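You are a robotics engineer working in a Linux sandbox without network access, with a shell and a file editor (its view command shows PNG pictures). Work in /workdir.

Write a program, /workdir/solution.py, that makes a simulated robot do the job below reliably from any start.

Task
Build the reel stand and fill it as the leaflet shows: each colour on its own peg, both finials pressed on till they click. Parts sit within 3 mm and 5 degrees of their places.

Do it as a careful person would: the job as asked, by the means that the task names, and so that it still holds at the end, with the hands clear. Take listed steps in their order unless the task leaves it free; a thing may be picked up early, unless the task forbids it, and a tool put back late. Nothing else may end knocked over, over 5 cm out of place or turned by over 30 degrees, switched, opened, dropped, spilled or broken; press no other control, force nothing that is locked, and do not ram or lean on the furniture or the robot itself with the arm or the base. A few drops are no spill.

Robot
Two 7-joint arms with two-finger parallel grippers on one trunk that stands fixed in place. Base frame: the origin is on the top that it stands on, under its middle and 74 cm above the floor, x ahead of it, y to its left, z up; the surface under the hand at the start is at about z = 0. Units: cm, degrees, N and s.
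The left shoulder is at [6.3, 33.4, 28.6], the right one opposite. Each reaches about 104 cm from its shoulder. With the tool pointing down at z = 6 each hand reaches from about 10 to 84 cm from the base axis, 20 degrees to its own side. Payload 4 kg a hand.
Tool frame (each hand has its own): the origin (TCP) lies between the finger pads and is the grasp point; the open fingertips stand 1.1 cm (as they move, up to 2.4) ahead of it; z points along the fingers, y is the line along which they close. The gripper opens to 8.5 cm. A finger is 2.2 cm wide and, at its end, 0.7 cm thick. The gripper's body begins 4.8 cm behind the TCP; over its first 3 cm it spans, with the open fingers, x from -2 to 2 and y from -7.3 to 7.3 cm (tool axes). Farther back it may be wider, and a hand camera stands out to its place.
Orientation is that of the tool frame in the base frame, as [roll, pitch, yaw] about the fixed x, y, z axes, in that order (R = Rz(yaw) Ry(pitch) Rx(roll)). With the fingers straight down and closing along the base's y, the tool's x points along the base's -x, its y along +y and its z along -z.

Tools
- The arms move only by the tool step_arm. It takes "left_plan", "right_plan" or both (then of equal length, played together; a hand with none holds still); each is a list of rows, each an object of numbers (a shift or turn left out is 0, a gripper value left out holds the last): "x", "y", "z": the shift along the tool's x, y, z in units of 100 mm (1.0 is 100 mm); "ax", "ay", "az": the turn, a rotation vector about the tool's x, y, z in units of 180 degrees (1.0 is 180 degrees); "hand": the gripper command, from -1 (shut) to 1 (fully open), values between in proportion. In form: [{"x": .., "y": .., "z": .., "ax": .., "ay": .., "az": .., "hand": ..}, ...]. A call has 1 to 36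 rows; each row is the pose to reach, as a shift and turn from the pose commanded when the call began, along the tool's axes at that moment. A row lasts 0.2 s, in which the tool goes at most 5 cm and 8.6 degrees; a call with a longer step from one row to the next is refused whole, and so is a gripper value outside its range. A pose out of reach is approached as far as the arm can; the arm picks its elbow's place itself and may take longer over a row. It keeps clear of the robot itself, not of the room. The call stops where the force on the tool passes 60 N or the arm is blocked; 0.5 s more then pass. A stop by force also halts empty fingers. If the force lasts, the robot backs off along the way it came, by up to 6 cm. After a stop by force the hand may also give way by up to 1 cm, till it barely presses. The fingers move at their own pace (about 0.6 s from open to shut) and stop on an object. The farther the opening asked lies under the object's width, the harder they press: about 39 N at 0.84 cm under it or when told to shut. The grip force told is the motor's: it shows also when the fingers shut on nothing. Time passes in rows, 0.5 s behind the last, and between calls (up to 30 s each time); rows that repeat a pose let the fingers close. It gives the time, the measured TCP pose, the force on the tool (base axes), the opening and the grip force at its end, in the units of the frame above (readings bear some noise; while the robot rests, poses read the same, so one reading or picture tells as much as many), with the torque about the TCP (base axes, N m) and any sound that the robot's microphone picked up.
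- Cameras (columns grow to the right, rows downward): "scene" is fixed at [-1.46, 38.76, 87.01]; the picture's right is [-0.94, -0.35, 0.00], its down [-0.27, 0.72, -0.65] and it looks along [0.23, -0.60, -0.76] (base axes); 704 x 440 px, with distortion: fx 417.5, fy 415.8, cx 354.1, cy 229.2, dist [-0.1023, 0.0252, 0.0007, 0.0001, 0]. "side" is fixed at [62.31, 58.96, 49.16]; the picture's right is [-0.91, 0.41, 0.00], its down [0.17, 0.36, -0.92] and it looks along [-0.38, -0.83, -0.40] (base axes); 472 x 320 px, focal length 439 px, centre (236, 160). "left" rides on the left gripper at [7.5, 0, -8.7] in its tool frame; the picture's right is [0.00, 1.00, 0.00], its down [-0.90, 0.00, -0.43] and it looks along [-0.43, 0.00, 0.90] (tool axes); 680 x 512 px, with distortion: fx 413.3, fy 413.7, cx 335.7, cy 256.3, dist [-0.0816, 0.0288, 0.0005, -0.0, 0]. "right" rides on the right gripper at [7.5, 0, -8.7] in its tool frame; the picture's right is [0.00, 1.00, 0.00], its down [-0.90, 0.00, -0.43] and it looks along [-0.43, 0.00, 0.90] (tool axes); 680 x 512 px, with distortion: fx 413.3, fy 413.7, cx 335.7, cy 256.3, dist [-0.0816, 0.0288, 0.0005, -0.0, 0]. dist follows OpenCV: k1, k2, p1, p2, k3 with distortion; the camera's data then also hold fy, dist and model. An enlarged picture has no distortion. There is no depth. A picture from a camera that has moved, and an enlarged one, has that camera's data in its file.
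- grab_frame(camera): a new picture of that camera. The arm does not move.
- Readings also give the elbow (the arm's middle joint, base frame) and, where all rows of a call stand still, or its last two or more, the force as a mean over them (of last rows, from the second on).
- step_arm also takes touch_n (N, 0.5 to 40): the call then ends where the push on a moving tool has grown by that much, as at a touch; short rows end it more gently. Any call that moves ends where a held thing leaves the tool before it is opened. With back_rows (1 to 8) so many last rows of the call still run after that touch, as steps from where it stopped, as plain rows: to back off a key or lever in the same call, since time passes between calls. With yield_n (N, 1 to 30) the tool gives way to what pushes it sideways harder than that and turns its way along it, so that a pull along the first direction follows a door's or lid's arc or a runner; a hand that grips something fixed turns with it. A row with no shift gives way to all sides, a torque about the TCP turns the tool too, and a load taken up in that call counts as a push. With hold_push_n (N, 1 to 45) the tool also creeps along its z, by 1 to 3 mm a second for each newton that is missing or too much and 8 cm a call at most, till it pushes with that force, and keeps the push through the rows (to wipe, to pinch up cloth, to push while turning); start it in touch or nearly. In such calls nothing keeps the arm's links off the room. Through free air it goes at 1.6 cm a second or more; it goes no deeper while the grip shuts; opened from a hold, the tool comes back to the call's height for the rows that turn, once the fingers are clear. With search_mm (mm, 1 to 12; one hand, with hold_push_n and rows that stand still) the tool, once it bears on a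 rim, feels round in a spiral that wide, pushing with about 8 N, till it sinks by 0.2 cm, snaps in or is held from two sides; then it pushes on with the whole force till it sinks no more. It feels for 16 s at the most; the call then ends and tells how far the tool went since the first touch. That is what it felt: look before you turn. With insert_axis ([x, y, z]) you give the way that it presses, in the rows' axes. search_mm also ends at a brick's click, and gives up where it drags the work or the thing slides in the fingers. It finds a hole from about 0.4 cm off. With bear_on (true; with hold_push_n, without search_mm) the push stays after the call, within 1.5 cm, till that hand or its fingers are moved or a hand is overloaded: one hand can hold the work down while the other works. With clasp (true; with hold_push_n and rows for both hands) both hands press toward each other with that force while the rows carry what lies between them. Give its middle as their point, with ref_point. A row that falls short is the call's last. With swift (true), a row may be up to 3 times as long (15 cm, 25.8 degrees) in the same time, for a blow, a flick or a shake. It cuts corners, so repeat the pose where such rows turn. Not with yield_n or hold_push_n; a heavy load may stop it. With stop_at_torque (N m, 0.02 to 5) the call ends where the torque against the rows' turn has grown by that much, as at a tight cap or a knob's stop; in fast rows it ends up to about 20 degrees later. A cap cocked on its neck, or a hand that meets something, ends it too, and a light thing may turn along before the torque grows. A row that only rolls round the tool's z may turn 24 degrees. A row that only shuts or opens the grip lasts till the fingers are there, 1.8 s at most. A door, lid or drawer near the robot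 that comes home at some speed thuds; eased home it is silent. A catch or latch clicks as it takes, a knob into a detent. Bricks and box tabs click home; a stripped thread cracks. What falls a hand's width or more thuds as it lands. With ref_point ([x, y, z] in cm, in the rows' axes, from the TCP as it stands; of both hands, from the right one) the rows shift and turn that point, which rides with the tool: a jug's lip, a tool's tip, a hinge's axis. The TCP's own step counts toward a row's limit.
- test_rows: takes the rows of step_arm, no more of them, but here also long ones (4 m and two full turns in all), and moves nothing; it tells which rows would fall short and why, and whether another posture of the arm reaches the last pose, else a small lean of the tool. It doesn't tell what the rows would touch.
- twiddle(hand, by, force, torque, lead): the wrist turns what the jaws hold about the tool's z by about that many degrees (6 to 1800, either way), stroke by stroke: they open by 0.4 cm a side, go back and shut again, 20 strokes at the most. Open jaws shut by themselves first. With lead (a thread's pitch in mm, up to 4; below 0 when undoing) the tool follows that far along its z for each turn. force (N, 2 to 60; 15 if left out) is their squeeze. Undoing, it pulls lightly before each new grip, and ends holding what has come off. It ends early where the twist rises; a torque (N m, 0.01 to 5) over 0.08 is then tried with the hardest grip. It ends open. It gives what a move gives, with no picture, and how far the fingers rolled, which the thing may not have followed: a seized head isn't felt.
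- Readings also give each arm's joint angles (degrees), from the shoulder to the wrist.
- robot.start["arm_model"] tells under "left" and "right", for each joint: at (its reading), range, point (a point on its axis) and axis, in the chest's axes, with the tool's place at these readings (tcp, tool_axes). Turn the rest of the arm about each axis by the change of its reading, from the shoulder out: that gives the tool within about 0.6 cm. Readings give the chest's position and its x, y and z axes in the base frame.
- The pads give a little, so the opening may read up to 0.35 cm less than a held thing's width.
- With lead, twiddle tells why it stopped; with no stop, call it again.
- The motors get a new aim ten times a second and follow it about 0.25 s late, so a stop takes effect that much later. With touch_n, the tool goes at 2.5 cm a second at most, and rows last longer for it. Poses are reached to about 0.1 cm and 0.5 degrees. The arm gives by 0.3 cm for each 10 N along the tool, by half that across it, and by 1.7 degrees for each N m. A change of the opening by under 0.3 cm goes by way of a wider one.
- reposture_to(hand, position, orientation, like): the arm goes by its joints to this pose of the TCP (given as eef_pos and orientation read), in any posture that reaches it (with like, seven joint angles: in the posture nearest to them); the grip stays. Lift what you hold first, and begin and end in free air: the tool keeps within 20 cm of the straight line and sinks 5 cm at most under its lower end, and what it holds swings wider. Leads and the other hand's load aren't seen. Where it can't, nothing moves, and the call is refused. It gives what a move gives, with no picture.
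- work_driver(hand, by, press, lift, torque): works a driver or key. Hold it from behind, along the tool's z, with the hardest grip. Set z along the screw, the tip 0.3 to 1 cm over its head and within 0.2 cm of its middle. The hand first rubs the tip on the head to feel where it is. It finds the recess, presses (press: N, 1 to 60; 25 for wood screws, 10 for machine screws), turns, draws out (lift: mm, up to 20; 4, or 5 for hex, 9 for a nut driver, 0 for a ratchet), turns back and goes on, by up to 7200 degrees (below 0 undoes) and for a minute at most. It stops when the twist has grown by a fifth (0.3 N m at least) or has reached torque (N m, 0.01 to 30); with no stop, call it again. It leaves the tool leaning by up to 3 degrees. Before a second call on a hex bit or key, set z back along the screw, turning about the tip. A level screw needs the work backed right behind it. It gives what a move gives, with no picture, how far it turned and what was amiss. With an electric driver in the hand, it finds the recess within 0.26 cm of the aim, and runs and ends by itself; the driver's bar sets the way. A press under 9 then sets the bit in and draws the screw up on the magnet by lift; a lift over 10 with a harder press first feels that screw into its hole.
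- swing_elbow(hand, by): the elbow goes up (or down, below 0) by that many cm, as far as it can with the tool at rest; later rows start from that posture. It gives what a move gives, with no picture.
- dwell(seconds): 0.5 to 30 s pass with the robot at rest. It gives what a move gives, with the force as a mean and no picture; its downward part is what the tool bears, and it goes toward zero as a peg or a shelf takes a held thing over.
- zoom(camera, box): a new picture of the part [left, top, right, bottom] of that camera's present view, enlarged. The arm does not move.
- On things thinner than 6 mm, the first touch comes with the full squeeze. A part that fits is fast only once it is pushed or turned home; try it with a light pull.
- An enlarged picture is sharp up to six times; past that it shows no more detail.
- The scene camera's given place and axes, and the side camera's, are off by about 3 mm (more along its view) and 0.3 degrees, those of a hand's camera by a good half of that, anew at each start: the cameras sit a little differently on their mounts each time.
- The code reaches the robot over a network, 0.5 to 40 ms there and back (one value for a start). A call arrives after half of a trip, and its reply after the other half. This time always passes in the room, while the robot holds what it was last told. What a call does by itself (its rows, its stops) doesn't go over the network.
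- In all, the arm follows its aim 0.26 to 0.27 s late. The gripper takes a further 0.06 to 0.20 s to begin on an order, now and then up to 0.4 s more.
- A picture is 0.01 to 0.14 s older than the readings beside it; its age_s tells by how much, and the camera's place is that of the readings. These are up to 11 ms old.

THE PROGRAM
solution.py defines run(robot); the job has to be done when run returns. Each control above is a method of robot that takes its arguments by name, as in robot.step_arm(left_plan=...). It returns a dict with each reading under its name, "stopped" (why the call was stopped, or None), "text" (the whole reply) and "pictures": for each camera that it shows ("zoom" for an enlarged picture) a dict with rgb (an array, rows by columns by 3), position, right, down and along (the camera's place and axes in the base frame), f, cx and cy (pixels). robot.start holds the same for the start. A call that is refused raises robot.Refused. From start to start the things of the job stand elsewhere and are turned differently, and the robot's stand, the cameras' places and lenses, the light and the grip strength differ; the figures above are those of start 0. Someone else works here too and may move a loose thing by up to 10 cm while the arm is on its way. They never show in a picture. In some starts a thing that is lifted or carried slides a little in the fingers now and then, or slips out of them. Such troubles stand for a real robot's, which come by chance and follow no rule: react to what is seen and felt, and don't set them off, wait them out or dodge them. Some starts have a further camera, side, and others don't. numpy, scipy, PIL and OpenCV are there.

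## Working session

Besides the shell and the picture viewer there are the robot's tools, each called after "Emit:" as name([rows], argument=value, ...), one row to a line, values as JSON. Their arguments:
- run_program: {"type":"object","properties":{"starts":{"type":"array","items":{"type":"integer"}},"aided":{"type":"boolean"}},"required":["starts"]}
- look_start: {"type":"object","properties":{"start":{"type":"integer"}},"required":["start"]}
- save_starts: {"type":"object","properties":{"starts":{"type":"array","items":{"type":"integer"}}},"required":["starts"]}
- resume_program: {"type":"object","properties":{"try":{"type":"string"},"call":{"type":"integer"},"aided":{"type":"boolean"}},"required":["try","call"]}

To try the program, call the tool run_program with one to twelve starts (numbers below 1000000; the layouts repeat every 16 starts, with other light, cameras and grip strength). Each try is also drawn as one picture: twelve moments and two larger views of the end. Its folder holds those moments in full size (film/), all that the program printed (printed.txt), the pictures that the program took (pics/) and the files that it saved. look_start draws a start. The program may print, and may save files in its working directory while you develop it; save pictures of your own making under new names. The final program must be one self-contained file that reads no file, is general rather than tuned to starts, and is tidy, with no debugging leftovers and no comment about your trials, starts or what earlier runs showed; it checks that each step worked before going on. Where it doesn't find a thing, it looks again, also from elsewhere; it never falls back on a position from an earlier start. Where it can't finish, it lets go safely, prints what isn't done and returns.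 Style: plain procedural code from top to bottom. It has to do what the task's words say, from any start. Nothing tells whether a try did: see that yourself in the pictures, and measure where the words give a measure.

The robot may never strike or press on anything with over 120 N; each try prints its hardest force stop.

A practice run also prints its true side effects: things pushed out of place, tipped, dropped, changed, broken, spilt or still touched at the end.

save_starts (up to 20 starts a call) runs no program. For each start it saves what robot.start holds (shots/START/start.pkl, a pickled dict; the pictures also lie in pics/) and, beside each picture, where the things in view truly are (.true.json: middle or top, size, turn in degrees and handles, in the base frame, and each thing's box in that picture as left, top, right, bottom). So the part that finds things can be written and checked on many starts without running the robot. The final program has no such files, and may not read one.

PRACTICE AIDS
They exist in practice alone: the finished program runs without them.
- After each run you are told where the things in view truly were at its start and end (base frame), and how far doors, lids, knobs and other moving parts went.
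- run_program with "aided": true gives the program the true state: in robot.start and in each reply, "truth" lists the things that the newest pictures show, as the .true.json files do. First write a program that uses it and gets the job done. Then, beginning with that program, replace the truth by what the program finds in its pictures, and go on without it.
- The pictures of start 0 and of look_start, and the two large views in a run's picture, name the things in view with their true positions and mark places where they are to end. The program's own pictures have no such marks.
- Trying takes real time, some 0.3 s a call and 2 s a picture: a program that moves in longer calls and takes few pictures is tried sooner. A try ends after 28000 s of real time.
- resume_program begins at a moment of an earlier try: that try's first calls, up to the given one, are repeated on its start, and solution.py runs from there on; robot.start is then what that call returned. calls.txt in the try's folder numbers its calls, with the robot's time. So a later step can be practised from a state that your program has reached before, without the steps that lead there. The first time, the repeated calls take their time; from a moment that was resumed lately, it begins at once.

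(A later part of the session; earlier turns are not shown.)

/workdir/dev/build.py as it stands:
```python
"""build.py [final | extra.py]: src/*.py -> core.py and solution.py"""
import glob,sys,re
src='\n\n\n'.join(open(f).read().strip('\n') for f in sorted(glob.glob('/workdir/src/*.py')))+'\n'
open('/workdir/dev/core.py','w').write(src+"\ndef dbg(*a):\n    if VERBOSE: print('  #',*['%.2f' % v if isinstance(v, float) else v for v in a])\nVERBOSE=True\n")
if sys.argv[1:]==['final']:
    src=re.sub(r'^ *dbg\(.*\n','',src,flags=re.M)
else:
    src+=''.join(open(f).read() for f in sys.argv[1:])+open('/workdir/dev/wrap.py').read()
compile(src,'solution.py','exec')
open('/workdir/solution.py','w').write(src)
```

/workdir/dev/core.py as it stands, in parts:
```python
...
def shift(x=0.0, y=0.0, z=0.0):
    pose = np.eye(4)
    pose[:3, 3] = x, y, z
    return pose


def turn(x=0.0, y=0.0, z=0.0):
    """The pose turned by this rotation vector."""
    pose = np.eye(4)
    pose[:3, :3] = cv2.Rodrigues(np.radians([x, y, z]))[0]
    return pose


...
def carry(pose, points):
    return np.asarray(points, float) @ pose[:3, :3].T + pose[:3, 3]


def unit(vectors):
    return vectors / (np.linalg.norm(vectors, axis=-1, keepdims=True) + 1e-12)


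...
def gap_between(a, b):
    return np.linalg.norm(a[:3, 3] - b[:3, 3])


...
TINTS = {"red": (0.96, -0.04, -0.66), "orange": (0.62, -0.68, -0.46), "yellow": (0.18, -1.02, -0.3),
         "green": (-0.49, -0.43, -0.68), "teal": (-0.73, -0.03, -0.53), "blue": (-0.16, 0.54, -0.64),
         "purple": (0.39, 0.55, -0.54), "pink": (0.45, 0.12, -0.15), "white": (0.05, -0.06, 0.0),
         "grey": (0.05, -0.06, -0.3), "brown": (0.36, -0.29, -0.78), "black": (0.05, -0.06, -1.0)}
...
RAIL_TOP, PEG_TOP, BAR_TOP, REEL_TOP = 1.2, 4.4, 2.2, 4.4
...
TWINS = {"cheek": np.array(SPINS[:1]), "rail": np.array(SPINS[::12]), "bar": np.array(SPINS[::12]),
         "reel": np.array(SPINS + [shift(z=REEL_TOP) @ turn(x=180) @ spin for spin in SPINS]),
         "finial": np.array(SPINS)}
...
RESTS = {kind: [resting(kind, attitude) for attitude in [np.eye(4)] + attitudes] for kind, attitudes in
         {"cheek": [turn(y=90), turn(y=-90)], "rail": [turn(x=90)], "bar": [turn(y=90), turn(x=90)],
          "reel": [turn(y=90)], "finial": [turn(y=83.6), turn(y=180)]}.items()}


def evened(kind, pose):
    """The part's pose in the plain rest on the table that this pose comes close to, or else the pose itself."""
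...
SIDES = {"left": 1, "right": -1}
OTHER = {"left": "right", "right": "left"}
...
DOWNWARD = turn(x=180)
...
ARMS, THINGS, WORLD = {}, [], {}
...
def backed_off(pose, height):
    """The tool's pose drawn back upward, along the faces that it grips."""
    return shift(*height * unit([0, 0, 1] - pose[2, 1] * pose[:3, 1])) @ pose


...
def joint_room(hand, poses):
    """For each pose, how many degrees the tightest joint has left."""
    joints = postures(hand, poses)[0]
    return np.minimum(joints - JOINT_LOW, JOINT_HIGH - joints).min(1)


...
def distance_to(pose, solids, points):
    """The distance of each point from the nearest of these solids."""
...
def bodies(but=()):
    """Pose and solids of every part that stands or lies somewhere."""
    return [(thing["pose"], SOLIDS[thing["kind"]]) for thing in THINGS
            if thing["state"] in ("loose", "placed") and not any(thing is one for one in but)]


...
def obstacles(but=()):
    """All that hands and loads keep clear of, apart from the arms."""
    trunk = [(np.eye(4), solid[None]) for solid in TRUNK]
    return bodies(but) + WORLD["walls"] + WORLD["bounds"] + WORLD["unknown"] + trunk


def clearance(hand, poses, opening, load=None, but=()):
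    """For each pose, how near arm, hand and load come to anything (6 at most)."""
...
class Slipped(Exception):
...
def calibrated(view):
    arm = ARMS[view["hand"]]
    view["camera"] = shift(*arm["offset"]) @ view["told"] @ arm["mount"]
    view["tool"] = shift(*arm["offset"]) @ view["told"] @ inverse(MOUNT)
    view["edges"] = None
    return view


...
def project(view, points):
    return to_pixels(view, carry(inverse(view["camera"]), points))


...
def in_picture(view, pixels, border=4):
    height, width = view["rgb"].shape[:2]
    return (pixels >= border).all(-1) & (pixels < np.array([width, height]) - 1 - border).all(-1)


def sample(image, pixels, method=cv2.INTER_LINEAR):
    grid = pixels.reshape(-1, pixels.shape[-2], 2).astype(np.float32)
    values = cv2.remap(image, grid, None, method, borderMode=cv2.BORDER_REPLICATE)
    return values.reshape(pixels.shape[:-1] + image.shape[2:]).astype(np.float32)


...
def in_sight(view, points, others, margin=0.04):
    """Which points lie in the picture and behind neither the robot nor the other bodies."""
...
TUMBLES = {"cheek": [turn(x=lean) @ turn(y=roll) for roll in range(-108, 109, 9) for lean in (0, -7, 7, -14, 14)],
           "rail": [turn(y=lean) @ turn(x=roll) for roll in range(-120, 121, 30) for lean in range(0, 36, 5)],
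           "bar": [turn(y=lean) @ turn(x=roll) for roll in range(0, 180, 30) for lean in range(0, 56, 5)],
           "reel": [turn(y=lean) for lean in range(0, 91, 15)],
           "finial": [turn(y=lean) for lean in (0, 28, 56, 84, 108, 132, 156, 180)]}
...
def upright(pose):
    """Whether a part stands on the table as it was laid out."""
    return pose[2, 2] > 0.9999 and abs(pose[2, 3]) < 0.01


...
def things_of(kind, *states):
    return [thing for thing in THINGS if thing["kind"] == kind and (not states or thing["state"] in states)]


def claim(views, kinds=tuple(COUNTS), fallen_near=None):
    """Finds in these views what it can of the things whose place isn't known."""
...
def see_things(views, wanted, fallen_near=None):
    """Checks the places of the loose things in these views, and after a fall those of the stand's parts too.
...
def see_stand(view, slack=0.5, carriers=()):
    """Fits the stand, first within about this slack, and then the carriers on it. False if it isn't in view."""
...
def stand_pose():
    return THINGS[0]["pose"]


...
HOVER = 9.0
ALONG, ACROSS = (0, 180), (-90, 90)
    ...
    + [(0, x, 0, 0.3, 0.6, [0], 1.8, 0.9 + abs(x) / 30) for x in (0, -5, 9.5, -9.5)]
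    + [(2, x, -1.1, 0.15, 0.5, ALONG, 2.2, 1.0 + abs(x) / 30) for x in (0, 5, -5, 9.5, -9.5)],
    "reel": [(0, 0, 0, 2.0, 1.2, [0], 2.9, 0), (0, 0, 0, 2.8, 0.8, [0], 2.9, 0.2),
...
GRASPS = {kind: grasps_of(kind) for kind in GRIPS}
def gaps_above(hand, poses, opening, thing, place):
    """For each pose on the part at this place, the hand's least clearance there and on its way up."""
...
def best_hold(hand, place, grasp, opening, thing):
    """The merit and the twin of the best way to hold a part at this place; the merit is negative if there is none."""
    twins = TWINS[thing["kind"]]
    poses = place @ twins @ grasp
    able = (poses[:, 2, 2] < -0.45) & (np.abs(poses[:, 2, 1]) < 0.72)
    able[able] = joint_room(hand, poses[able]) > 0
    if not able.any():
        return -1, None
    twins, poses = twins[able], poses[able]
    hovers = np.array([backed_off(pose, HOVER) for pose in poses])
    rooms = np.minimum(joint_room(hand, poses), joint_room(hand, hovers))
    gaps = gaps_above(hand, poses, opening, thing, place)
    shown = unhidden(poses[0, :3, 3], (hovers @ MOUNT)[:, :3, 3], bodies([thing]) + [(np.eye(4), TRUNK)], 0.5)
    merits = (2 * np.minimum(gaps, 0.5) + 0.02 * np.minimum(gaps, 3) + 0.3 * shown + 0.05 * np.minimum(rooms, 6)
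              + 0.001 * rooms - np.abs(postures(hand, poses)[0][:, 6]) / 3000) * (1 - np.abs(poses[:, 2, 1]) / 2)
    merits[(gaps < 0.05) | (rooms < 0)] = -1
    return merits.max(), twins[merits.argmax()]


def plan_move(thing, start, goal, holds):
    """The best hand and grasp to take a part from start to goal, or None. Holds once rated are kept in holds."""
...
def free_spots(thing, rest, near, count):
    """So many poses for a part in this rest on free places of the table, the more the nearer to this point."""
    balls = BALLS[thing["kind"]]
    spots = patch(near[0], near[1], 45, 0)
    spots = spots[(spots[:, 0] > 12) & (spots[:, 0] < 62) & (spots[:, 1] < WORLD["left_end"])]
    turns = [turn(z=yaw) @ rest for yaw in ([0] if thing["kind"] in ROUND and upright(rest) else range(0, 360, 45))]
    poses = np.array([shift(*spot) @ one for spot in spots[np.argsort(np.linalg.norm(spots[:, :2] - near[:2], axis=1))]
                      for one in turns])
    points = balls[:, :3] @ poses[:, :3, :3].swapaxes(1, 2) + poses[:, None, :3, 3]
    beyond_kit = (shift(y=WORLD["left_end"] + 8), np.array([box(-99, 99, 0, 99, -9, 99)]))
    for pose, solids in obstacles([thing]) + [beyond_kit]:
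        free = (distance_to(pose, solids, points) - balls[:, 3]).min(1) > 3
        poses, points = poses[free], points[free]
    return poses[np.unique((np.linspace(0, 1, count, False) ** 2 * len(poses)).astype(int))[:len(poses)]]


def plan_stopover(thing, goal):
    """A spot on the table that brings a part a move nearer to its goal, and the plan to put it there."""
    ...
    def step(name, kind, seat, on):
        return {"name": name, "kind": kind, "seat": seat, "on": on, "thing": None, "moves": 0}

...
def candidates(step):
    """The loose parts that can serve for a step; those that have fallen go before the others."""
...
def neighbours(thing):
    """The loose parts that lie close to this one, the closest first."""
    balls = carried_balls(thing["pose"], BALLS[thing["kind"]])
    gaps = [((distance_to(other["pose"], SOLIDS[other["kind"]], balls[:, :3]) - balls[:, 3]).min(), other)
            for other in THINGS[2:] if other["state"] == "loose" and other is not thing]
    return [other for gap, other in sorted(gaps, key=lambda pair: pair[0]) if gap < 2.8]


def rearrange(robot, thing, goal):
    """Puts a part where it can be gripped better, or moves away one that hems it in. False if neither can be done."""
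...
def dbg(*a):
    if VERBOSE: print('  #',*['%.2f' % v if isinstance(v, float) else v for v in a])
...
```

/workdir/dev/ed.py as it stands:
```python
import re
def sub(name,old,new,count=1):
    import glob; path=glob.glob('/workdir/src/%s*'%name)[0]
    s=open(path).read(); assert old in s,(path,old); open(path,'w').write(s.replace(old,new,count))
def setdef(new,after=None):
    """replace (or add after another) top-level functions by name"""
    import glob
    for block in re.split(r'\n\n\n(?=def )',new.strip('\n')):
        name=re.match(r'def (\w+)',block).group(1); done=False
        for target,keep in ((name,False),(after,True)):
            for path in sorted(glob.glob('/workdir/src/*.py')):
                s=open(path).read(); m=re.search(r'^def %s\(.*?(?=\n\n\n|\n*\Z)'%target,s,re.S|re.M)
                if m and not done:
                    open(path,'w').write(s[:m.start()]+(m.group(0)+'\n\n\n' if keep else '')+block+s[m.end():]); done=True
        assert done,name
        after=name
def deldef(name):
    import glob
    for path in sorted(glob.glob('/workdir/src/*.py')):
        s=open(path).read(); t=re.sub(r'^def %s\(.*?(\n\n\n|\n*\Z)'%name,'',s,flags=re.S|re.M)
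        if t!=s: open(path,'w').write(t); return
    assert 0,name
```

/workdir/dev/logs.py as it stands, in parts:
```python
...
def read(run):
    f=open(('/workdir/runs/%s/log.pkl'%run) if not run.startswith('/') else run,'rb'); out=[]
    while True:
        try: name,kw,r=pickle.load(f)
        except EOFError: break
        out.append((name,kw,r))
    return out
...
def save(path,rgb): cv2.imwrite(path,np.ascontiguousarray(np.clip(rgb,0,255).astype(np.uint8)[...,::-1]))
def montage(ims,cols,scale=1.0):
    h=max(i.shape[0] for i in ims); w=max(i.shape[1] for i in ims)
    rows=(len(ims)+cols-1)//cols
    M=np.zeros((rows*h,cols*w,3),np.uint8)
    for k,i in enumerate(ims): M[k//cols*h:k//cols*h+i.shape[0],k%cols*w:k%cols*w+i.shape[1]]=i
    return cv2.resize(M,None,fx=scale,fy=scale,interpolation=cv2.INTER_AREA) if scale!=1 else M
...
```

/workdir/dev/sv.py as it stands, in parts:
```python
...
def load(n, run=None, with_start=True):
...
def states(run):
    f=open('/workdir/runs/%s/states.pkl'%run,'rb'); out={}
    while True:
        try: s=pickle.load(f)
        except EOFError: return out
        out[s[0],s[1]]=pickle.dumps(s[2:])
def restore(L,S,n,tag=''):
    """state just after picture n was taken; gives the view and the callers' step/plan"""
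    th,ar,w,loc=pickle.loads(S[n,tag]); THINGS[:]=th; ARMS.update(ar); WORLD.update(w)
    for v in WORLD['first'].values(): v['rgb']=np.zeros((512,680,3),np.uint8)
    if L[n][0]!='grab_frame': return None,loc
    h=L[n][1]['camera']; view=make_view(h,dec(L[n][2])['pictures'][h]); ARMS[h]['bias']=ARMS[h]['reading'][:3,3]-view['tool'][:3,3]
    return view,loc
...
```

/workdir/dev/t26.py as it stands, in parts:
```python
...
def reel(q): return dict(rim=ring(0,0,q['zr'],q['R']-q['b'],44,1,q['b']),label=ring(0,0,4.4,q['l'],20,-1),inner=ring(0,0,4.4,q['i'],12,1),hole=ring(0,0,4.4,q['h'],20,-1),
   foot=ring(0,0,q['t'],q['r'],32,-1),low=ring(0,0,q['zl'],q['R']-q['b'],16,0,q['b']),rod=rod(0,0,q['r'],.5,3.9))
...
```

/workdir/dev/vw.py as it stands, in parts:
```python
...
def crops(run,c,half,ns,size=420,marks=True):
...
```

```bash
cd /workdir/dev; cat > t69.py <<'E'
from vw import *
run='022_start3211'; L,S=read(run),states(run)
v,loc=restore(L,S,482); kind='rail'
for t in things_of('rail','loose'):
    if t['pose'][1,3]<20: t['pose'][1,3]=17.79
th=things_of('rail','lost')[0]; th.update(state='loose',pose=pickle.load(open('r3211.pkl','rb')))
if __name__=='__main__':
  print([(t['kind'],t['pose'][:3,3]) for t in neighbours(th)],WORLD['left_end'])
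  for one in [th]+neighbours(th):
    print('ONE',one['pose'][:3,3])
    for n,(cost,width,grasp) in enumerate(GRASPS[kind]):
        out=[]
        for tw in TWINS[kind]:
            T=one['pose']@tw@grasp
            if T[2,2]>-.45 or abs(T[2,1])>.72: continue
            for h in SIDES:
                room=min(joint_room(h,np.array([T,backed_off(T,HOVER)]))); g=gaps_above(h,[T],width+.7,one,one['pose'])[0]
                if room>0 and g>-0.5 and (one is th or g>0.05): out.append('%s r%.0f g%.2f'%(h[0],room,g))
        if out: print(n,'%.2f w%.1f'%(cost,width),grasp[:3,3],grasp[:3,2],*out)
E
time python3 t69.py
```

```text
[('rail', array([27.85, 17.79,  0.  ]))] 32.70696301937738
ONE [29.69 24.16  1.96]
42 1.10 w1.2 [0.   2.75 0.6 ] [ 0. -1.  0.] l r13 g-0.38 r r10 g-0.38
43 1.10 w1.2 [-0.    2.75  0.6 ] [ 0. -1. -0.] l r13 g-0.38 r r10 g-0.38
57 1.20 w1.2 [-0.36  2.93  0.6 ] [ 0.21 -0.98  0.  ] l r5 g0.29
67 1.25 w1.2 [-0.36  2.93  0.6 ] [ 0.21 -0.98 -0.  ] l r5 g0.56
76 1.30 w1.2 [-0.71  2.98  0.6 ] [ 0.41 -0.91  0.  ] r r1 g0.79
77 1.30 w1.2 [0.71 2.98 0.6 ] [-0.41 -0.91 -0.  ] l r29 g-0.25 r r4 g-0.25
86 1.35 w1.2 [0.71 2.98 0.6 ] [-0.41 -0.91  0.  ] l r31 g-0.25 r r45 g-0.25
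87 1.35 w1.2 [-0.71  2.98  0.6 ] [ 0.41 -0.91 -0.  ] r r1 g0.79
94 1.40 w1.2 [1.03 2.91 0.6 ] [-0.59 -0.81 -0.  ] l r23 g0.24 r r5 g0.24
99 1.41 w1.2 [4.6  2.75 0.6 ] [ 0. -1.  0.] l r19 g0.03 r r14 g0.03
100 1.41 w1.2 [4.6  2.75 0.6 ] [ 0. -1. -0.] l r19 g0.03 r r11 g0.03
101 1.41 w1.2 [-4.6   2.75  0.6 ] [ 0. -1.  0.] l r8 g0.34 r r5 g0.34
102 1.41 w1.2 [-4.6   2.75  0.6 ] [ 0. -1. -0.] l r8 g0.36 r r5 g0.36
105 1.45 w1.2 [1.03 2.91 0.6 ] [-0.59 -0.81  0.  ] l r30 g0.24 r r31 g0.24
106 1.45 w1.2 [-1.03  2.91  0.6 ] [ 0.59 -0.81 -0.  ] r r16 g0.38
118 1.51 w1.2 [4.24 2.93 0.6 ] [ 0.21 -0.98  0.  ] l r10 g-0.40
119 1.51 w1.2 [4.96 2.93 0.6 ] [-0.21 -0.98 -0.  ] l r29 g0.38 r r6 g0.38
120 1.51 w1.2 [-4.96  2.93  0.6 ] [ 0.21 -0.98  0.  ] l r1 g0.54
121 1.51 w1.2 [-4.24  2.93  0.6 ] [-0.21 -0.98 -0.  ] l r16 g0.61 r r4 g0.61
127 1.56 w1.2 [4.96 2.93 0.6 ] [-0.21 -0.98  0.  ] l r29 g0.64 r r33 g0.64
128 1.56 w1.2 [4.24 2.93 0.6 ] [ 0.21 -0.98 -0.  ] l r10 g-0.40
129 1.56 w1.2 [-4.24  2.93  0.6 ] [-0.21 -0.98  0.  ] l r16 g0.61 r r23 g0.61
130 1.56 w1.2 [-4.96  2.93  0.6 ] [ 0.21 -0.98 -0.  ] l r1 g0.54
136 1.61 w1.2 [3.89 2.98 0.6 ] [ 0.41 -0.91  0.  ] l r2 g-0.46
137 1.61 w1.2 [5.31 2.98 0.6 ] [-0.41 -0.91 -0.  ] l r27 g1.02 r r6 g1.02
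139 1.61 w1.2 [-3.89  2.98  0.6 ] [-0.41 -0.91 -0.  ] l r24 g0.30 r r2 g0.30
144 1.66 w1.2 [5.31 2.98 0.6 ] [-0.41 -0.91  0.  ] l r36 g1.02 r r42 g1.02
145 1.66 w1.2 [3.89 2.98 0.6 ] [ 0.41 -0.91 -0.  ] l r2 g-0.46
146 1.66 w1.2 [-3.89  2.98  0.6 ] [-0.41 -0.91  0.  ] l r24 g0.30 r r40 g0.30
147 1.66 w1.2 [-5.31  2.98  0.6 ] [ 0.41 -0.91 -0.  ] r r4 g0.78
149 1.70 w1.2 [9.   2.75 0.6 ] [ 0. -1.  0.] l r26 g1.46 r r19 g1.46
150 1.70 w1.2 [9.   2.75 0.6 ] [ 0. -1. -0.] l r26 g0.56 r r11 g0.56
151 1.70 w1.2 [-9.    2.75  0.6 ] [ 0. -1.  0.] l r4 g0.34 r r2 g0.34
152 1.70 w1.2 [-9.    2.75  0.6 ] [ 0. -1. -0.] l r4 g0.34 r r2 g0.34
154 1.71 w1.2 [5.63 2.91 0.6 ] [-0.59 -0.81 -0.  ] l r21 g1.48 r r8 g1.48
156 1.71 w1.2 [-3.57  2.91  0.6 ] [-0.59 -0.81 -0.  ] l r24 g-0.18 r r2 g-0.18
157 1.76 w1.2 [5.63 2.91 0.6 ] [-0.59 -0.81  0.  ] l r25 g1.40 r r24 g1.40
158 1.76 w1.2 [3.57 2.91 0.6 ] [ 0.59 -0.81 -0.  ] r r12 g0.04
159 1.76 w1.2 [-3.57  2.91  0.6 ] [-0.59 -0.81  0.  ] l r32 g-0.18 r r37 g-0.18
161 1.80 w1.2 [8.64 2.93 0.6 ] [ 0.21 -0.98  0.  ] l r16 g1.48 r r1 g1.48
162 1.80 w1.2 [9.36 2.93 0.6 ] [-0.21 -0.98 -0.  ] l r32 g1.48 r r7 g1.48
164 1.80 w1.2 [-8.64  2.93  0.6 ] [-0.21 -0.98 -0.  ] l r10 g0.63 r r3 g0.63
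169 1.85 w1.2 [9.36 2.93 0.6 ] [-0.21 -0.98  0.  ] l r36 g1.48 r r38 g1.48
170 1.85 w1.2 [8.64 2.93 0.6 ] [ 0.21 -0.98 -0.  ] l r16 g0.66 r r1 g0.66
171 1.85 w1.2 [-8.64  2.93  0.6 ] [-0.21 -0.98  0.  ] l r10 g0.61 r r18 g0.61
175 1.90 w1.2 [8.29 2.98 0.6 ] [ 0.41 -0.91  0.  ] l r7 g0.94
176 1.90 w1.2 [9.71 2.98 0.6 ] [-0.41 -0.91 -0.  ] l r25 g1.50 r r8 g1.50
178 1.90 w1.2 [-8.29  2.98  0.6 ] [-0.41 -0.91 -0.  ] l r17 g0.98 r r1 g0.98
181 1.95 w1.2 [9.71 2.98 0.6 ] [-0.41 -0.91  0.  ] l r32 g0.15 r r36 g0.15
182 1.95 w1.2 [8.29 2.98 0.6 ] [ 0.41 -0.91 -0.  ] l r7 g0.94
183 1.95 w1.2 [-8.29  2.98  0.6 ] [-0.41 -0.91  0.  ] l r17 g0.49 r r35 g0.49
190 2.00 w1.2 [-7.97  2.91  0.6 ] [-0.59 -0.81 -0.  ] l r25 g0.18 r r0 g0.18
192 2.05 w1.2 [7.97 2.91 0.6 ] [ 0.59 -0.81 -0.  ] r r9 g-0.15
193 2.05 w1.2 [-7.97  2.91  0.6 ] [-0.59 -0.81  0.  ] l r25 g0.18 r r42 g0.18
198 2.10 w1.2 [-7.7   2.73  0.6 ] [-0.74 -0.67 -0.  ] l r19 g-0.49 r r2 g-0.49
ONE [27.85 17.79  0.  ]
1 0.10 w3.6 [2.6  0.   2.78] [ 0.21 -0.   -0.98] r r25 g0.26 l r5 g0.15 r r37 g0.15
3 0.20 w3.6 [2.23 0.   2.84] [ 0.41 -0.   -0.91] r r29 g0.10
5 0.25 w3.6 [3.77 0.   2.84] [-0.41 -0.   -0.91] l r26 g0.12 r r27 g0.12 r r23 g0.12
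6 0.30 w3.6 [1.88 0.   2.79] [ 0.59 -0.   -0.81] r r27 g0.19
8 0.35 w3.6 [4.12 0.   2.79] [-0.59 -0.   -0.81] l r37 g0.47 r r12 g0.47
19 0.65 w3.6 [-2.6   0.    2.78] [-0.21 -0.   -0.98] l r6 g0.15 r r42 g0.15 r r25 g0.26
21 0.70 w3.6 [-3.77  0.    2.84] [ 0.41 -0.   -0.91] r r23 g0.12 l r1 g0.12 r r27 g0.12
22 0.75 w3.6 [-2.23  0.    2.84] [-0.41 -0.   -0.91] l r16 g0.10 r r34 g0.10
23 0.80 w3.6 [-4.12  0.    2.79] [ 0.59 -0.   -0.81] r r12 g0.47
24 0.80 w5.2 [-0.    0.    3.66] [ 0. -0. -1.] r r34 g1.81
27 0.85 w3.6 [-1.88  0.    2.79] [-0.59 -0.   -0.81] r r27 g0.19
29 0.90 w5.2 [-0.   -0.22  3.85] [ 0.    0.21 -0.98] l r10 g0.57 r r16 g0.57 r r10 g0.95
31 0.95 w5.2 [-0.    0.22  3.85] [ 0.   -0.21 -0.98] r r35 g1.94
34 1.00 w3.6 [8.   0.   2.61] [ 0. -0. -1.] r r28 g0.81
35 1.00 w5.2 [-0.   -0.43  3.93] [ 0.    0.41 -0.91] r r8 g2.08
37 1.05 w5.2 [-0.    0.43  3.93] [ 0.   -0.41 -0.91] r r16 g2.08
39 1.10 w3.6 [7.6  0.   2.78] [ 0.21 -0.   -0.98] r r28 g0.06 r r37 g0.82
44 1.11 w5.2 [4.6  0.   3.66] [ 0. -0. -1.] l r2 g1.07 r r37 g1.07 r r12 g2.03
45 1.11 w5.2 [-4.6   0.    3.66] [ 0. -0. -1.] r r31 g2.03
50 1.15 w3.6 [8.4  0.   2.78] [-0.21 -0.   -0.98] r r23 g0.82
53 1.20 w3.6 [7.23 0.   2.84] [ 0.41 -0.   -0.91] r r30 g0.79
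54 1.20 w3.6 [-8.    0.    2.61] [ 0. -0. -1.] r r28 g0.81
59 1.21 w5.2 [ 4.6  -0.22  3.85] [ 0.    0.21 -0.98] r r7 g2.15
60 1.21 w5.2 [-4.6  -0.22  3.85] [ 0.    0.21 -0.98] l r5 g2.22 r r12 g2.22
63 1.25 w3.6 [8.77 0.   2.84] [-0.41 -0.   -0.91] l r35 g0.12 r r19 g0.12
68 1.26 w5.2 [4.6  0.22 3.85] [ 0.   -0.21 -0.98] r r32 g1.94 l r5 g2.00 r r12 g2.00
69 1.26 w5.2 [-4.6   0.22  3.85] [ 0.   -0.21 -0.98] r r38 g2.15
73 1.30 w3.6 [-8.4   0.    2.78] [ 0.21 -0.   -0.98] r r23 g0.82
75 1.30 w5.2 [-0.    0.54  3.91] [ 0.   -0.5  -0.87] r r5 g1.99
78 1.31 w5.2 [ 4.6  -0.43  3.93] [ 0.    0.41 -0.91] r r5 g1.65
79 1.31 w5.2 [-4.6  -0.43  3.93] [ 0.    0.41 -0.91] r r12 g1.78
83 1.35 w3.6 [-7.6   0.    2.78] [-0.21 -0.   -0.98] r r37 g0.82 r r28 g0.06
85 1.35 w5.2 [0.   0.54 3.91] [-0.   -0.5  -0.87] r r5 g2.14
88 1.36 w5.2 [4.6  0.43 3.93] [ 0.   -0.41 -0.91] r r12 g2.08 l r14 g1.85
89 1.36 w5.2 [-4.6   0.43  3.93] [ 0.   -0.41 -0.91] r r19 g1.65
92 1.40 w3.6 [-8.77  0.    2.84] [ 0.41 -0.   -0.91] l r1 g0.12 r r19 g0.12
104 1.45 w3.6 [-7.23  0.    2.84] [-0.41 -0.   -0.91] l r8 g0.79 r r40 g0.79
107 1.46 w5.2 [4.6  0.63 3.9 ] [ 0.   -0.59 -0.81] l r24 g0.28
134 1.61 w5.2 [4.6  0.54 3.91] [ 0.   -0.5  -0.87] l r19 g1.16 r r3 g1.16
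135 1.61 w5.2 [-4.6   0.54  3.91] [ 0.   -0.5  -0.87] r r9 g1.11
142 1.66 w5.2 [4.6  0.54 3.91] [-0.   -0.5  -0.87] r r3 g0.67
143 1.66 w5.2 [-4.6   0.54  3.91] [-0.   -0.5  -0.87] r r5 g1.11
real	0m3.222s
user	0m3.358s
sys	0m0.044s
```

```bash
cd /workdir/dev; cat > t70.py <<'E'
from vw import *
def replay(run,ns,near):
    L,S=read(run),states(run)
    views=[restore(L,S,n)[0] for n in ns]; v,loc=restore(L,S,ns[-1])
    see_stand(min(views, key=lambda view: gap_between(view["camera"], stand_pose())))
    t0=time.time(); see_things(views,THINGS[2:],np.array(near)); print('%.0f s'%(time.time()-t0)); return views,loc
if __name__=='__main__':
    core.VERBOSE=True
    views,loc=replay('022_start3211',(451,468,482),[30,25,3])
    for t in things_of('rail'): print(t['state'],t['pose'][:3,3],t['pose'][2,:3],t['failed'])
    th=[t for t in things_of('rail') if not upright(t['pose'])][0]
    for rest in RESTS['rail']: print(len(free_spots(th,rest,th['pose'][:3,3],50)),free_spots(th,rest,th['pose'][:3,3],50)[:,:2,3].tolist()[:10])
    print([(t['kind'],t['pose'][:2,3].round().tolist()) for t in THINGS],WORLD['walls'][0][1],[w[1] for w in WORLD['walls']+WORLD['bounds']])
    goal=stand_pose()@loc['step']['seat']; print(plan_stopover(th,goal))
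E
time python3 t70.py
```

```text
  # stand [ 0.06  0.03 -0.06] 0.25 [0.   0.01 0.01 0.02] 0.91 585
  # found rail [29.66 24.15  2.02] [ 0.    0.93 -0.38] 0.69
59 s
loose [30.13 32.22  0.  ] [0. 0. 1.] []
loose [29.66 24.15  2.02] [ 0.    0.93 -0.38] []
loose [27.9  17.79  0.  ] [0. 0. 1.] []
0 []
0 []
[('base', [26.0, -1.0]), ('leaflet', [49.0, 1.0]), ('cheek', [27.0, -11.0]), ('cheek', [25.0, 10.0]), ('rail', [30.0, 32.0]), ('rail', [30.0, 24.0]), ('rail', [28.0, 18.0]), ('bar', [42.0, -2.0]), ('reel', [47.0, -21.0]), ('reel', [32.0, -27.0]), ('reel', [55.0, -33.0]), ('reel', [12.0, -25.0]), ('reel', [3.0, -18.0]), ('reel', [42.0, -29.0]), ('reel', [27.0, -32.0]), ('reel', [32.0, -45.0]), ('reel', [11.0, -9.0]), ('reel', [8.0, -16.0]), ('reel', [27.0, -50.0]), ('reel', [2.0, -43.0]), ('finial', [32.0, -35.0]), ('finial', [19.0, -38.0])] [[134.25   0.    70.    65.75 150.    80.     0.  ]] [array([[134.25,   0.  ,  70.  ,  65.75, 150.  ,  80.  ,   0.  ]]), array([[129.25,   0.  ,  70.  ,  70.75, 150.  ,  80.  ,   0.  ]])]
(None, None)
real	0m59.928s
user	0m59.811s
sys	0m0.287s
```

```bash
cd /workdir/dev; grep -n "dbg(" ../src/40* ../src/60* ../src/80* | cut -c1-200; sed -n '/^def claim/,/^def camera_slide/p;/^def see_things/,/^def fit_stand/p' ../src/40*; sed -n '/^def candidates/,/^def choose_front/p;/^def rearrange/,/^def check_all/p' ../src/80*
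```

```text
../src/40_finding.py:140:            dbg("found", kind, pose[:3, 3], pose[2, :3], float(merit))
../src/40_finding.py:188:        dbg("wall", heading, distance, lengths.max())
../src/40_finding.py:260:        dbg("calibration", offset, arm["mount"][:3, 3], slide, tilt)
../src/40_finding.py:281:                dbg("doubtful", kind, pose[:3, 3], float(share), count)
../src/40_finding.py:302:    dbg("stand", (motion @ pose - stand_pose())[:3, 3], turn_of(motion @ jump)[2], _[[0, 1, 2, 5]], float(share), count)
../src/40_finding.py:329:            dbg("carrier", (motion @ thing["pose"] - thing["pose"])[:2, 3], turn_of(motion)[2], float(share), count)
../src/40_finding.py:351:    dbg("gripped", kind, float((strength[telling] > 0.6).sum() / max(1, telling.sum())), telling.sum())
../src/40_finding.py:372:    dbg("load", slide, float(fits[0][1]), slide is not fits[0][2], float(match), len(edges), 0)
../src/80_begin.py:83:            dbg("STEP", "shift", one["kind"], plan["hand"], plan["key"], one["pose"][:3, 3], one["pose"][2, :3], spot[:3, 3], spot[2, :3])
../src/80_begin.py:101:            dbg("home", step["name"], float(misfit(kind, thing["pose"], seat)))
../src/80_begin.py:108:    dbg("STEP", step["name"], plan["hand"], plan["key"], thing["pose"][:2, 3], None)
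def claim(views, kinds=tuple(COUNTS), fallen_near=None):
    """Finds in these views what it can of the things whose place isn't known."""
    for kind in kinds:
        lost = things_of(kind, "lost")
        if not lost:
            continue
        poses = find_standing(views, kind, lost) if fallen_near is None else find_fallen(views, kind, lost, fallen_near)
        tints = [tint_of(views, pose) if kind == "reel" else np.zeros(3) for pose in poses]
        costs = [[(0.3 if thing["tint"] is None or tint is None else np.linalg.norm(thing["tint"] - tint))
                  + 0.002 * gap_between(thing["pose"], pose) for pose, tint in zip(poses, tints)] for thing in lost]
        for i, j in zip(*linear_sum_assignment(np.reshape(costs, (len(lost), len(poses))))):
            if lost[i]["tint"] is None:
                lost[i]["tint"] = tints[j]
            if lost[i]["tint"] is not None:
                lost[i].update(pose=poses[j], state="loose", searches=0)


def camera_slide(view):
def see_things(views, wanted, fallen_near=None):
    """Checks the places of the loose things in these views, and after a fall those of the stand's parts too.

    A thing that isn't at its place is sought; if it isn't found, it counts as lost only if it is wanted.
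    """
    doubtful = []
    for thing in THINGS[2:]:
        kind, pose, state = thing["kind"], thing["pose"], thing["state"]
        near = [view for view in views if gap_between(pose, view["camera"]) < 1.7 * view["camera"][2, 3]]
        if state == "loose" or state == "placed" and fallen_near is not None:
            pivot, spread = sliding(kind, pose)
            motion, _, share, count = fit_parts(near, [(kind, pose)], bodies([thing]) + held_bodies(), pivot,
                                                0.3 * spread, (0.5, 0.25, 0.1))
            if count > 35 and share < (0.72 if state == "loose" else 0.4):
                dbg("doubtful", kind, pose[:3, 3], float(share), count)
                thing["state"] = "lost"
                doubtful.append((thing, dict(thing, state=state), share))
            elif count > 35 and state == "loose":
                thing["pose"] = motion @ pose
    claim(views, TUMBLES, fallen_near)
    for thing, before, share in doubtful:
        missed = before["state"] == "loose" and share < LEAST_SHARE[thing["kind"]] - 0.1
        if thing["state"] == "lost" and not (missed and any(thing is one for one in wanted)):
            thing.update(before)
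        elif before["state"] == "placed" and misfit(thing["kind"], thing["pose"], before["pose"]) < 0.8:
            thing.update(before)


def fit_stand(view, pose, slack):
def candidates(step):
    """The loose parts that can serve for a step; those that have fallen go before the others."""
    things = things_of(step["kind"], "loose")
    if step["kind"] == "reel":
        reels = [reel for reel in things_of("reel") if reel["tint"] is not None]
        costs = np.array([[((reel["tint"] - tint) ** 2).sum() for reel in reels] for tint in TINTS.values()])
        things = [reels[j] for i, j in zip(*linear_sum_assignment(costs))
                  if step["name"].startswith(list(TINTS)[i]) and reels[j]["state"] == "loose"]
    return [thing for thing in things if not upright(thing["pose"])] or things


def choose(step, goal):
    """The part that is best taken to this goal, and the plan for it (None if it needs a new grip on the way)."""
    plans = [(thing, plan_move(thing, thing["pose"], goal, {}) if upright(thing["pose"]) else None)
             for thing in candidates(step)]
    return max(plans, key=lambda pair: -99 if pair[1] is None else pair[1]["merit"], default=(None, None))


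def choose_front(steps):
def rearrange(robot, thing, goal):
    """Puts a part where it can be gripped better, or moves away one that hems it in. False if neither can be done."""
    for one in [thing] + neighbours(thing):
        spot, plan = plan_stopover(one, goal if one is thing else one["pose"])
        if plan is not None:
            dbg("STEP", "shift", one["kind"], plan["hand"], plan["key"], one["pose"][:3, 3], one["pose"][2, :3], spot[:3, 3], spot[2, :3])
            if take(robot, one, plan) and not set_down(robot, plan, spot):
                put_away(robot, plan)
            return True
    tried, thing["failed"] = thing["failed"], []
    return bool(tried)


def advance(robot, step):
    """Makes the next move toward having a step's part on its seat. False if there is none to make."""
    for thing in THINGS[2:]:
        if thing["state"] == "lost" and thing["searches"] < (1 if candidates(step) else 2):
            thing["searches"] += 1
            search(robot, [thing], thing["pose"][:3, 3] + 2 * (thing["searches"] - 1), [])
            return True
    seat, kind = seat_pose(step), step["kind"]
    for thing in candidates(step):
        if misfit(kind, thing["pose"], seat) < LEEWAYS[kind] and (thing["clicked"] or kind != "finial"):
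            dbg("home", step["name"], float(misfit(kind, thing["pose"], seat)))
            step["thing"] = thing
            thing.update(state="placed", pose=seat)
            return True
    thing, plan = choose(step, seat)
    if plan is None:
        return thing is not None and rearrange(robot, thing, seat)
    dbg("STEP", step["name"], plan["hand"], plan["key"], thing["pose"][:2, 3], None)
    if not take(robot, thing, plan):
        return True
    if not insert(robot, step, plan):
        put_away(robot, plan)
        thing["failed"].append(plan["key"])
        return True
    release(robot, plan["hand"], plan["width"], "placed")
    step["thing"] = thing
    thing.update(pose=seat_pose(step), clicked=True)
    view = look(robot, plan["hand"])
    if not (see_stand(view) and seated(view, step)):
        thing["state"] = "lost"
    return True


def check_all(robot):
```

```bash
cd /workdir/dev; python3 - <<'E'
from ed import *
setdef('''
def way_up(views, bar, pose):
    """This pose of the bar or its like upside down, by whether its lettering reads as it did when first seen."""
    upset = shift(z=BAR_TOP) @ DOWNWARD
    pose = evened("bar", pose @ upset) if pose[2, 2] < 0 else pose
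    grid = np.array([[x, -0.9, z] for z in np.linspace(0.5, BAR_TOP - 0.5, 7) for x in np.linspace(-8, 8, 120)])
    lettering = np.zeros(len(grid))
    for view in views:
        for side in pose @ TWINS["bar"]:
            shown = in_sight(view, carry(side, grid), bodies())
            frontal = side[:3, 1] @ unit(side[:3, 3] - view["camera"][:3, 3])
            if frontal > 0.15 and shown.any():
                light = np.log(sample(view["rgb"], project(view, carry(side, grid[shown])))[:, 0] + 5)
                lettering[shown] += frontal * (light - light.mean())
    first = bar.setdefault("lettering", unit(lettering - lettering[::-1]))
    dbg("lettering", float(unit(lettering) @ first))
    return pose @ upset if unit(lettering) @ first < -0.15 else pose
''',after='tint_of')
sub('40','lost[i].update(pose=poses[j], state="loose", searches=0)','''pose = way_up(views, lost[i], poses[j]) if kind == "bar" else poses[j]
                lost[i].update(pose=pose, state="loose", searches=0)''')
sub('40','''            thing.update(before)


def fit_stand''','''            thing.update(before)
    if fallen_near is not None and any(thing["state"] != "lost" for thing, _, _ in doubtful):
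        claim(views, TUMBLES, fallen_near)  # What leans on these things, or is half hidden by them, can be told now.


def fit_stand''')
sub('15','"bar": [turn(y=90), turn(x=90)],\n          "reel": [turn(y=90)], ','"reel": [turn(y=90)],\n          "bar": [turn(y=90), turn(x=90), turn(x=180)], ')
sub('60','''    + [(2, x, -1.1, 0.15, 0.5, ALONG, 2.2, 1.0 + abs(x) / 30) for x in (0, 5, -5, 9.5, -9.5)],''','''    + [(rest, x, y, 0.15, 0.5, ALONG, width, 1.0 + abs(x) / 30)
       for rest, y, width in ((2, -1.1, 2.2), (3, 0, 1.8)) for x in (0, 5, -5, 9.5, -9.5)],''')
sub('60','''    for pose, solids in obstacles([thing]) + [beyond_kit]:
        free = (distance_to(pose, solids, points) - balls[:, 3]).min(1) > 3
        poses, points = poses[free], points[free]
''','''    gaps = np.full(len(poses), 3.0)
    for pose, solids in obstacles([thing]) + [beyond_kit]:
        gaps = np.minimum(gaps, (distance_to(pose, solids, points) - balls[:, 3]).min(1))
        poses, points, gaps = poses[gaps > 0.8], points[gaps > 0.8], gaps[gaps > 0.8]
    poses = poses[gaps >= np.sort(gaps)[-count:].min(initial=3.0)]
''')
sub('60','"""So many poses for a part in this rest on free places of the table, the more the nearer to this point."""','"""So many poses for a part in this rest on the table\'s freest places, the more the nearer to this point."""')
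sub('60','''    merits[(gaps < 0.05) | (rooms < 0)] = -1''','''    pinches_another = clearance(hand, poses, opening - 1.0, but=[thing, OTHER[hand]]) < -0.05
    merits[(gaps < 0.05) | (rooms < 0) | pinches_another] = -1''')
sub('80','''"""The loose parts that can serve for a step; those that have fallen go before the others."""
    things = things_of(step["kind"], "loose")
    if step["kind"] == "reel":
        reels = [reel for reel in things_of("reel") if reel["tint"] is not None]
        costs = np.array([[((reel["tint"] - tint) ** 2).sum() for reel in reels] for tint in TINTS.values()])
        things = [reels[j] for i, j in zip(*linear_sum_assignment(costs))
                  if step["name"].startswith(list(TINTS)[i]) and reels[j]["state"] == "loose"]
    return [thing for thing in things if not upright(thing["pose"])] or things
''','''"""The loose parts that can serve for a step."""
    if step["kind"] != "reel":
        return things_of(step["kind"], "loose")
    reels = [reel for reel in things_of("reel") if reel["tint"] is not None]
    costs = np.array([[((reel["tint"] - tint) ** 2).sum() for reel in reels] for tint in TINTS.values()])
    return [reels[j] for i, j in zip(*linear_sum_assignment(costs))
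            if step["name"].startswith(list(TINTS)[i]) and reels[j]["state"] == "loose"]
''')
setdef('''
def choose(step, goal):
    """The standing part that is best taken to this goal, and the plan for it (None if it needs a stop on the way)."""
    plans = [(thing, plan_move(thing, thing["pose"], goal, {})) for thing in candidates(step) if upright(thing["pose"])]
    return max(plans, key=lambda pair: -99 if pair[1] is None else pair[1]["merit"], default=(None, None))
''')
sub('80','''    thing, plan = choose(step, seat)
    if plan is None:''','''    if any(rearrange(robot, thing, seat) for thing in candidates(step) if not upright(thing["pose"])):
        return True
    thing, plan = choose(step, seat)
    if plan is None:''')
E
python3 build.py final; cat > t71.py <<'E'
from vw import *
import glob
for run in sys.argv[1:]:
    L,S=read(run),states(run); first=min(n for n,t in S if t)
    ns=[n for n,t in sorted(S) if not t]; views=[restore(L,S,n)[0] for n in ns if n<=first]
    restore(L,S,first,'step'); [calibrated(v) for v in views]
    bar=things_of('bar')[0]; bar['state']='lost'; out=[]; core.dbg=lambda *a: out.append(a[1]) if a[0]=='lettering' else None
    way_up(views,bar,bar['pose'])
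    for v in views: way_up([v],bar,bar['pose'])
    print(run,np.array(out)); let=bar['lettering']; res=[]
    keys=sorted(S)
    for k,(n,t) in enumerate(keys[:-1]):
        if t or n<=first: continue
        v,_=restore(L,S,n); THINGS[:]=pickle.loads(S[keys[k+1]])[0]; b=things_of('bar')[0]
        if b['state'] in('loose','placed'):
            b['state']='lost'; b['lettering']=let; out.clear(); way_up([v],b,b['pose']); res.append((n,out[0],gap_between(b['pose'],bar['pose'])>1))
    a=np.array([r[1] for r in res if r[1] and not r[2]]); print('  unmoved',len(a),np.percentile(a,[0,5,25,50,75]),'moved',[(r[0],round(r[1],2)) for r in res if r[2] and r[1]])
E
(python3 t71.py 022_start3200 022_start3201 022_start3202 > /tmp/a & python3 t71.py 022_start3205 022_start3208 022_start3211 > /tmp/b; wait); cat /tmp/a /tmp/b
```

```text
022_start3200 [0.47 0.34 0.   0.43 0.   0.41 0.42 0.   0.   0.34]
  unmoved 33 [-0.14 -0.08 -0.01  0.07  0.13] moved [(1014, 0.39)]
022_start3201 [0.42 0.15 0.38 0.36 0.22 0.41 0.46 0.   0.   0.42]
  unmoved 44 [-0.09 -0.03  0.11  0.23  0.41] moved []
022_start3202 [0.53 0.5  0.   0.4  0.   0.42 0.   0.   0.   0.43]
  unmoved 60 [-0.11 -0.08  0.    0.09  0.2 ] moved [(1114, 0.45), (1122, 0.31)]
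022_start3205 [0.51 0.37 0.   0.47 0.41 0.46 0.   0.   0.   0.48]
  unmoved 55 [-0.25 -0.06  0.06  0.19  0.3 ] moved [(1005, -0.07), (1013, 0.1), (1029, 0.1), (1081, 0.1), (1088, 0.19), (1102, -0.04), (1109, 0.06), (1228, 0.31), (1235, -0.19), (1255, 0.42), (1388, -0.09), (1407, 0.41), (1449, 0.58), (1457, 0.5)]
022_start3208 [0.49 0.42 0.   0.51 0.   0.48 0.43 0.   0.   0.43]
  unmoved 58 [-0.15 -0.06  0.02  0.11  0.24] moved []
022_start3211 [0.51 0.53 0.   0.4  0.   0.38 0.48 0.   0.   0.41]
  unmoved 15 [-0.13 -0.1  -0.02  0.11  0.21] moved []
```

```bash
cd /workdir/dev; python3 -c "
from vw import *
save('/workdir/view/p.png',montage(crops('022_start3205',[46,1,1.],15,[975,990,1005,1013,1020,1029],400)+crops('022_start3205',[26,-18,1.],15,[1081,1088],400),4))"; python3 tr.py 022_start3205 1000 1040 -c
```

```text
1005 # stand [-0.03 0.07 0.08] -0.03 [0. 0. 0.01 0.02] 0.85 984
1005 # found bar [45.57 1.21 0.96] [0. 1. 0.01] 0.74
1005 # STEP shift bar left ('left' 40) [45.57 1.21 0.9] [0. 1. 0.] [39.57 -17.89 12.] [-1. 0. 0.]
1005 # way 1 3.32
1019 # gripped bar 1.00 6
1020 # way 1 1.33
1029 # load [-0.74 0. -0.65 0.13 4.54 0.19] 0.14 True 0.33 47 0
1035 # doubtful bar [39.57 -17.89 12.] 0.17 37
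1035 # way 1 1.53
```

View /workdir/view/p.png

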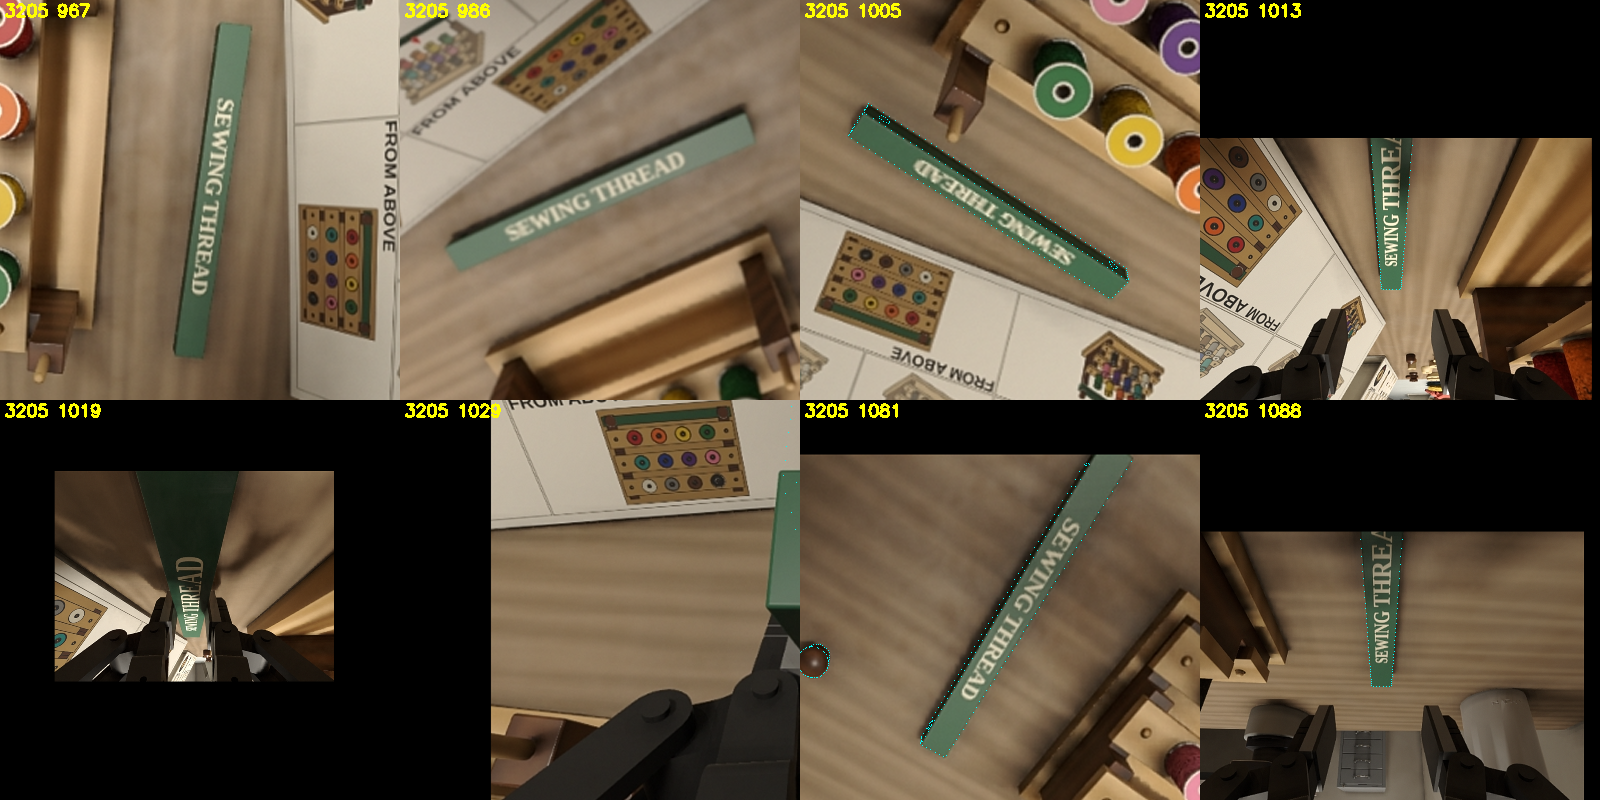

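```bash
cd /workdir/dev; cat > t72.py <<'E'
from vw import *
grid=np.array([[x,-0.9,z] for z in np.linspace(2.4,-.2,27) for x in np.linspace(-12.5,12.5,251)])
ims=[]
for run,extra in (('022_start3205',(967,986,1005,1013,1081,1088,1255,1449)),('022_start3208',())):
    L,S=read(run),states(run); first=min(n for n,t in S if t); keys=sorted(S)
    ns=[n for n,t in keys if not t and n<=first]; views=[restore(L,S,n)[0] for n in ns]
    restore(L,S,first,'step'); [calibrated(v) for v in views]; pose=things_of('bar')[0]['pose']; items=[(n,v,pose) for n,v in zip(ns,views)]
    for n in extra:
        v,_=restore(L,S,n); THINGS[:]=pickle.loads(S[keys[keys.index((max(n,1005),''))+1]])[0]; items.append((n,v,things_of('bar')[0]['pose']))
    for n,v,pose in items:
        for i,side in enumerate(pose@TWINS['bar']):
            fr=side[:3,1]@unit(side[:3,3]-v['camera'][:3,3])
            if fr>.15 and in_picture(v,project(v,carry(side,grid))).any():
                im=cv2.resize(sample(v['rgb'],project(v,carry(side,grid))).reshape(27,251,3).astype(np.uint8),None,fx=2.4,fy=2.4); cv2.putText(im,'%d s%d %.2f'%(n,i,fr),(2,14),0,.45,(255,255,0),1); ims.append(im)
save('/workdir/view/p.png',montage(ims,2))
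E
python3 t72.py
```

```text
(no output)
```

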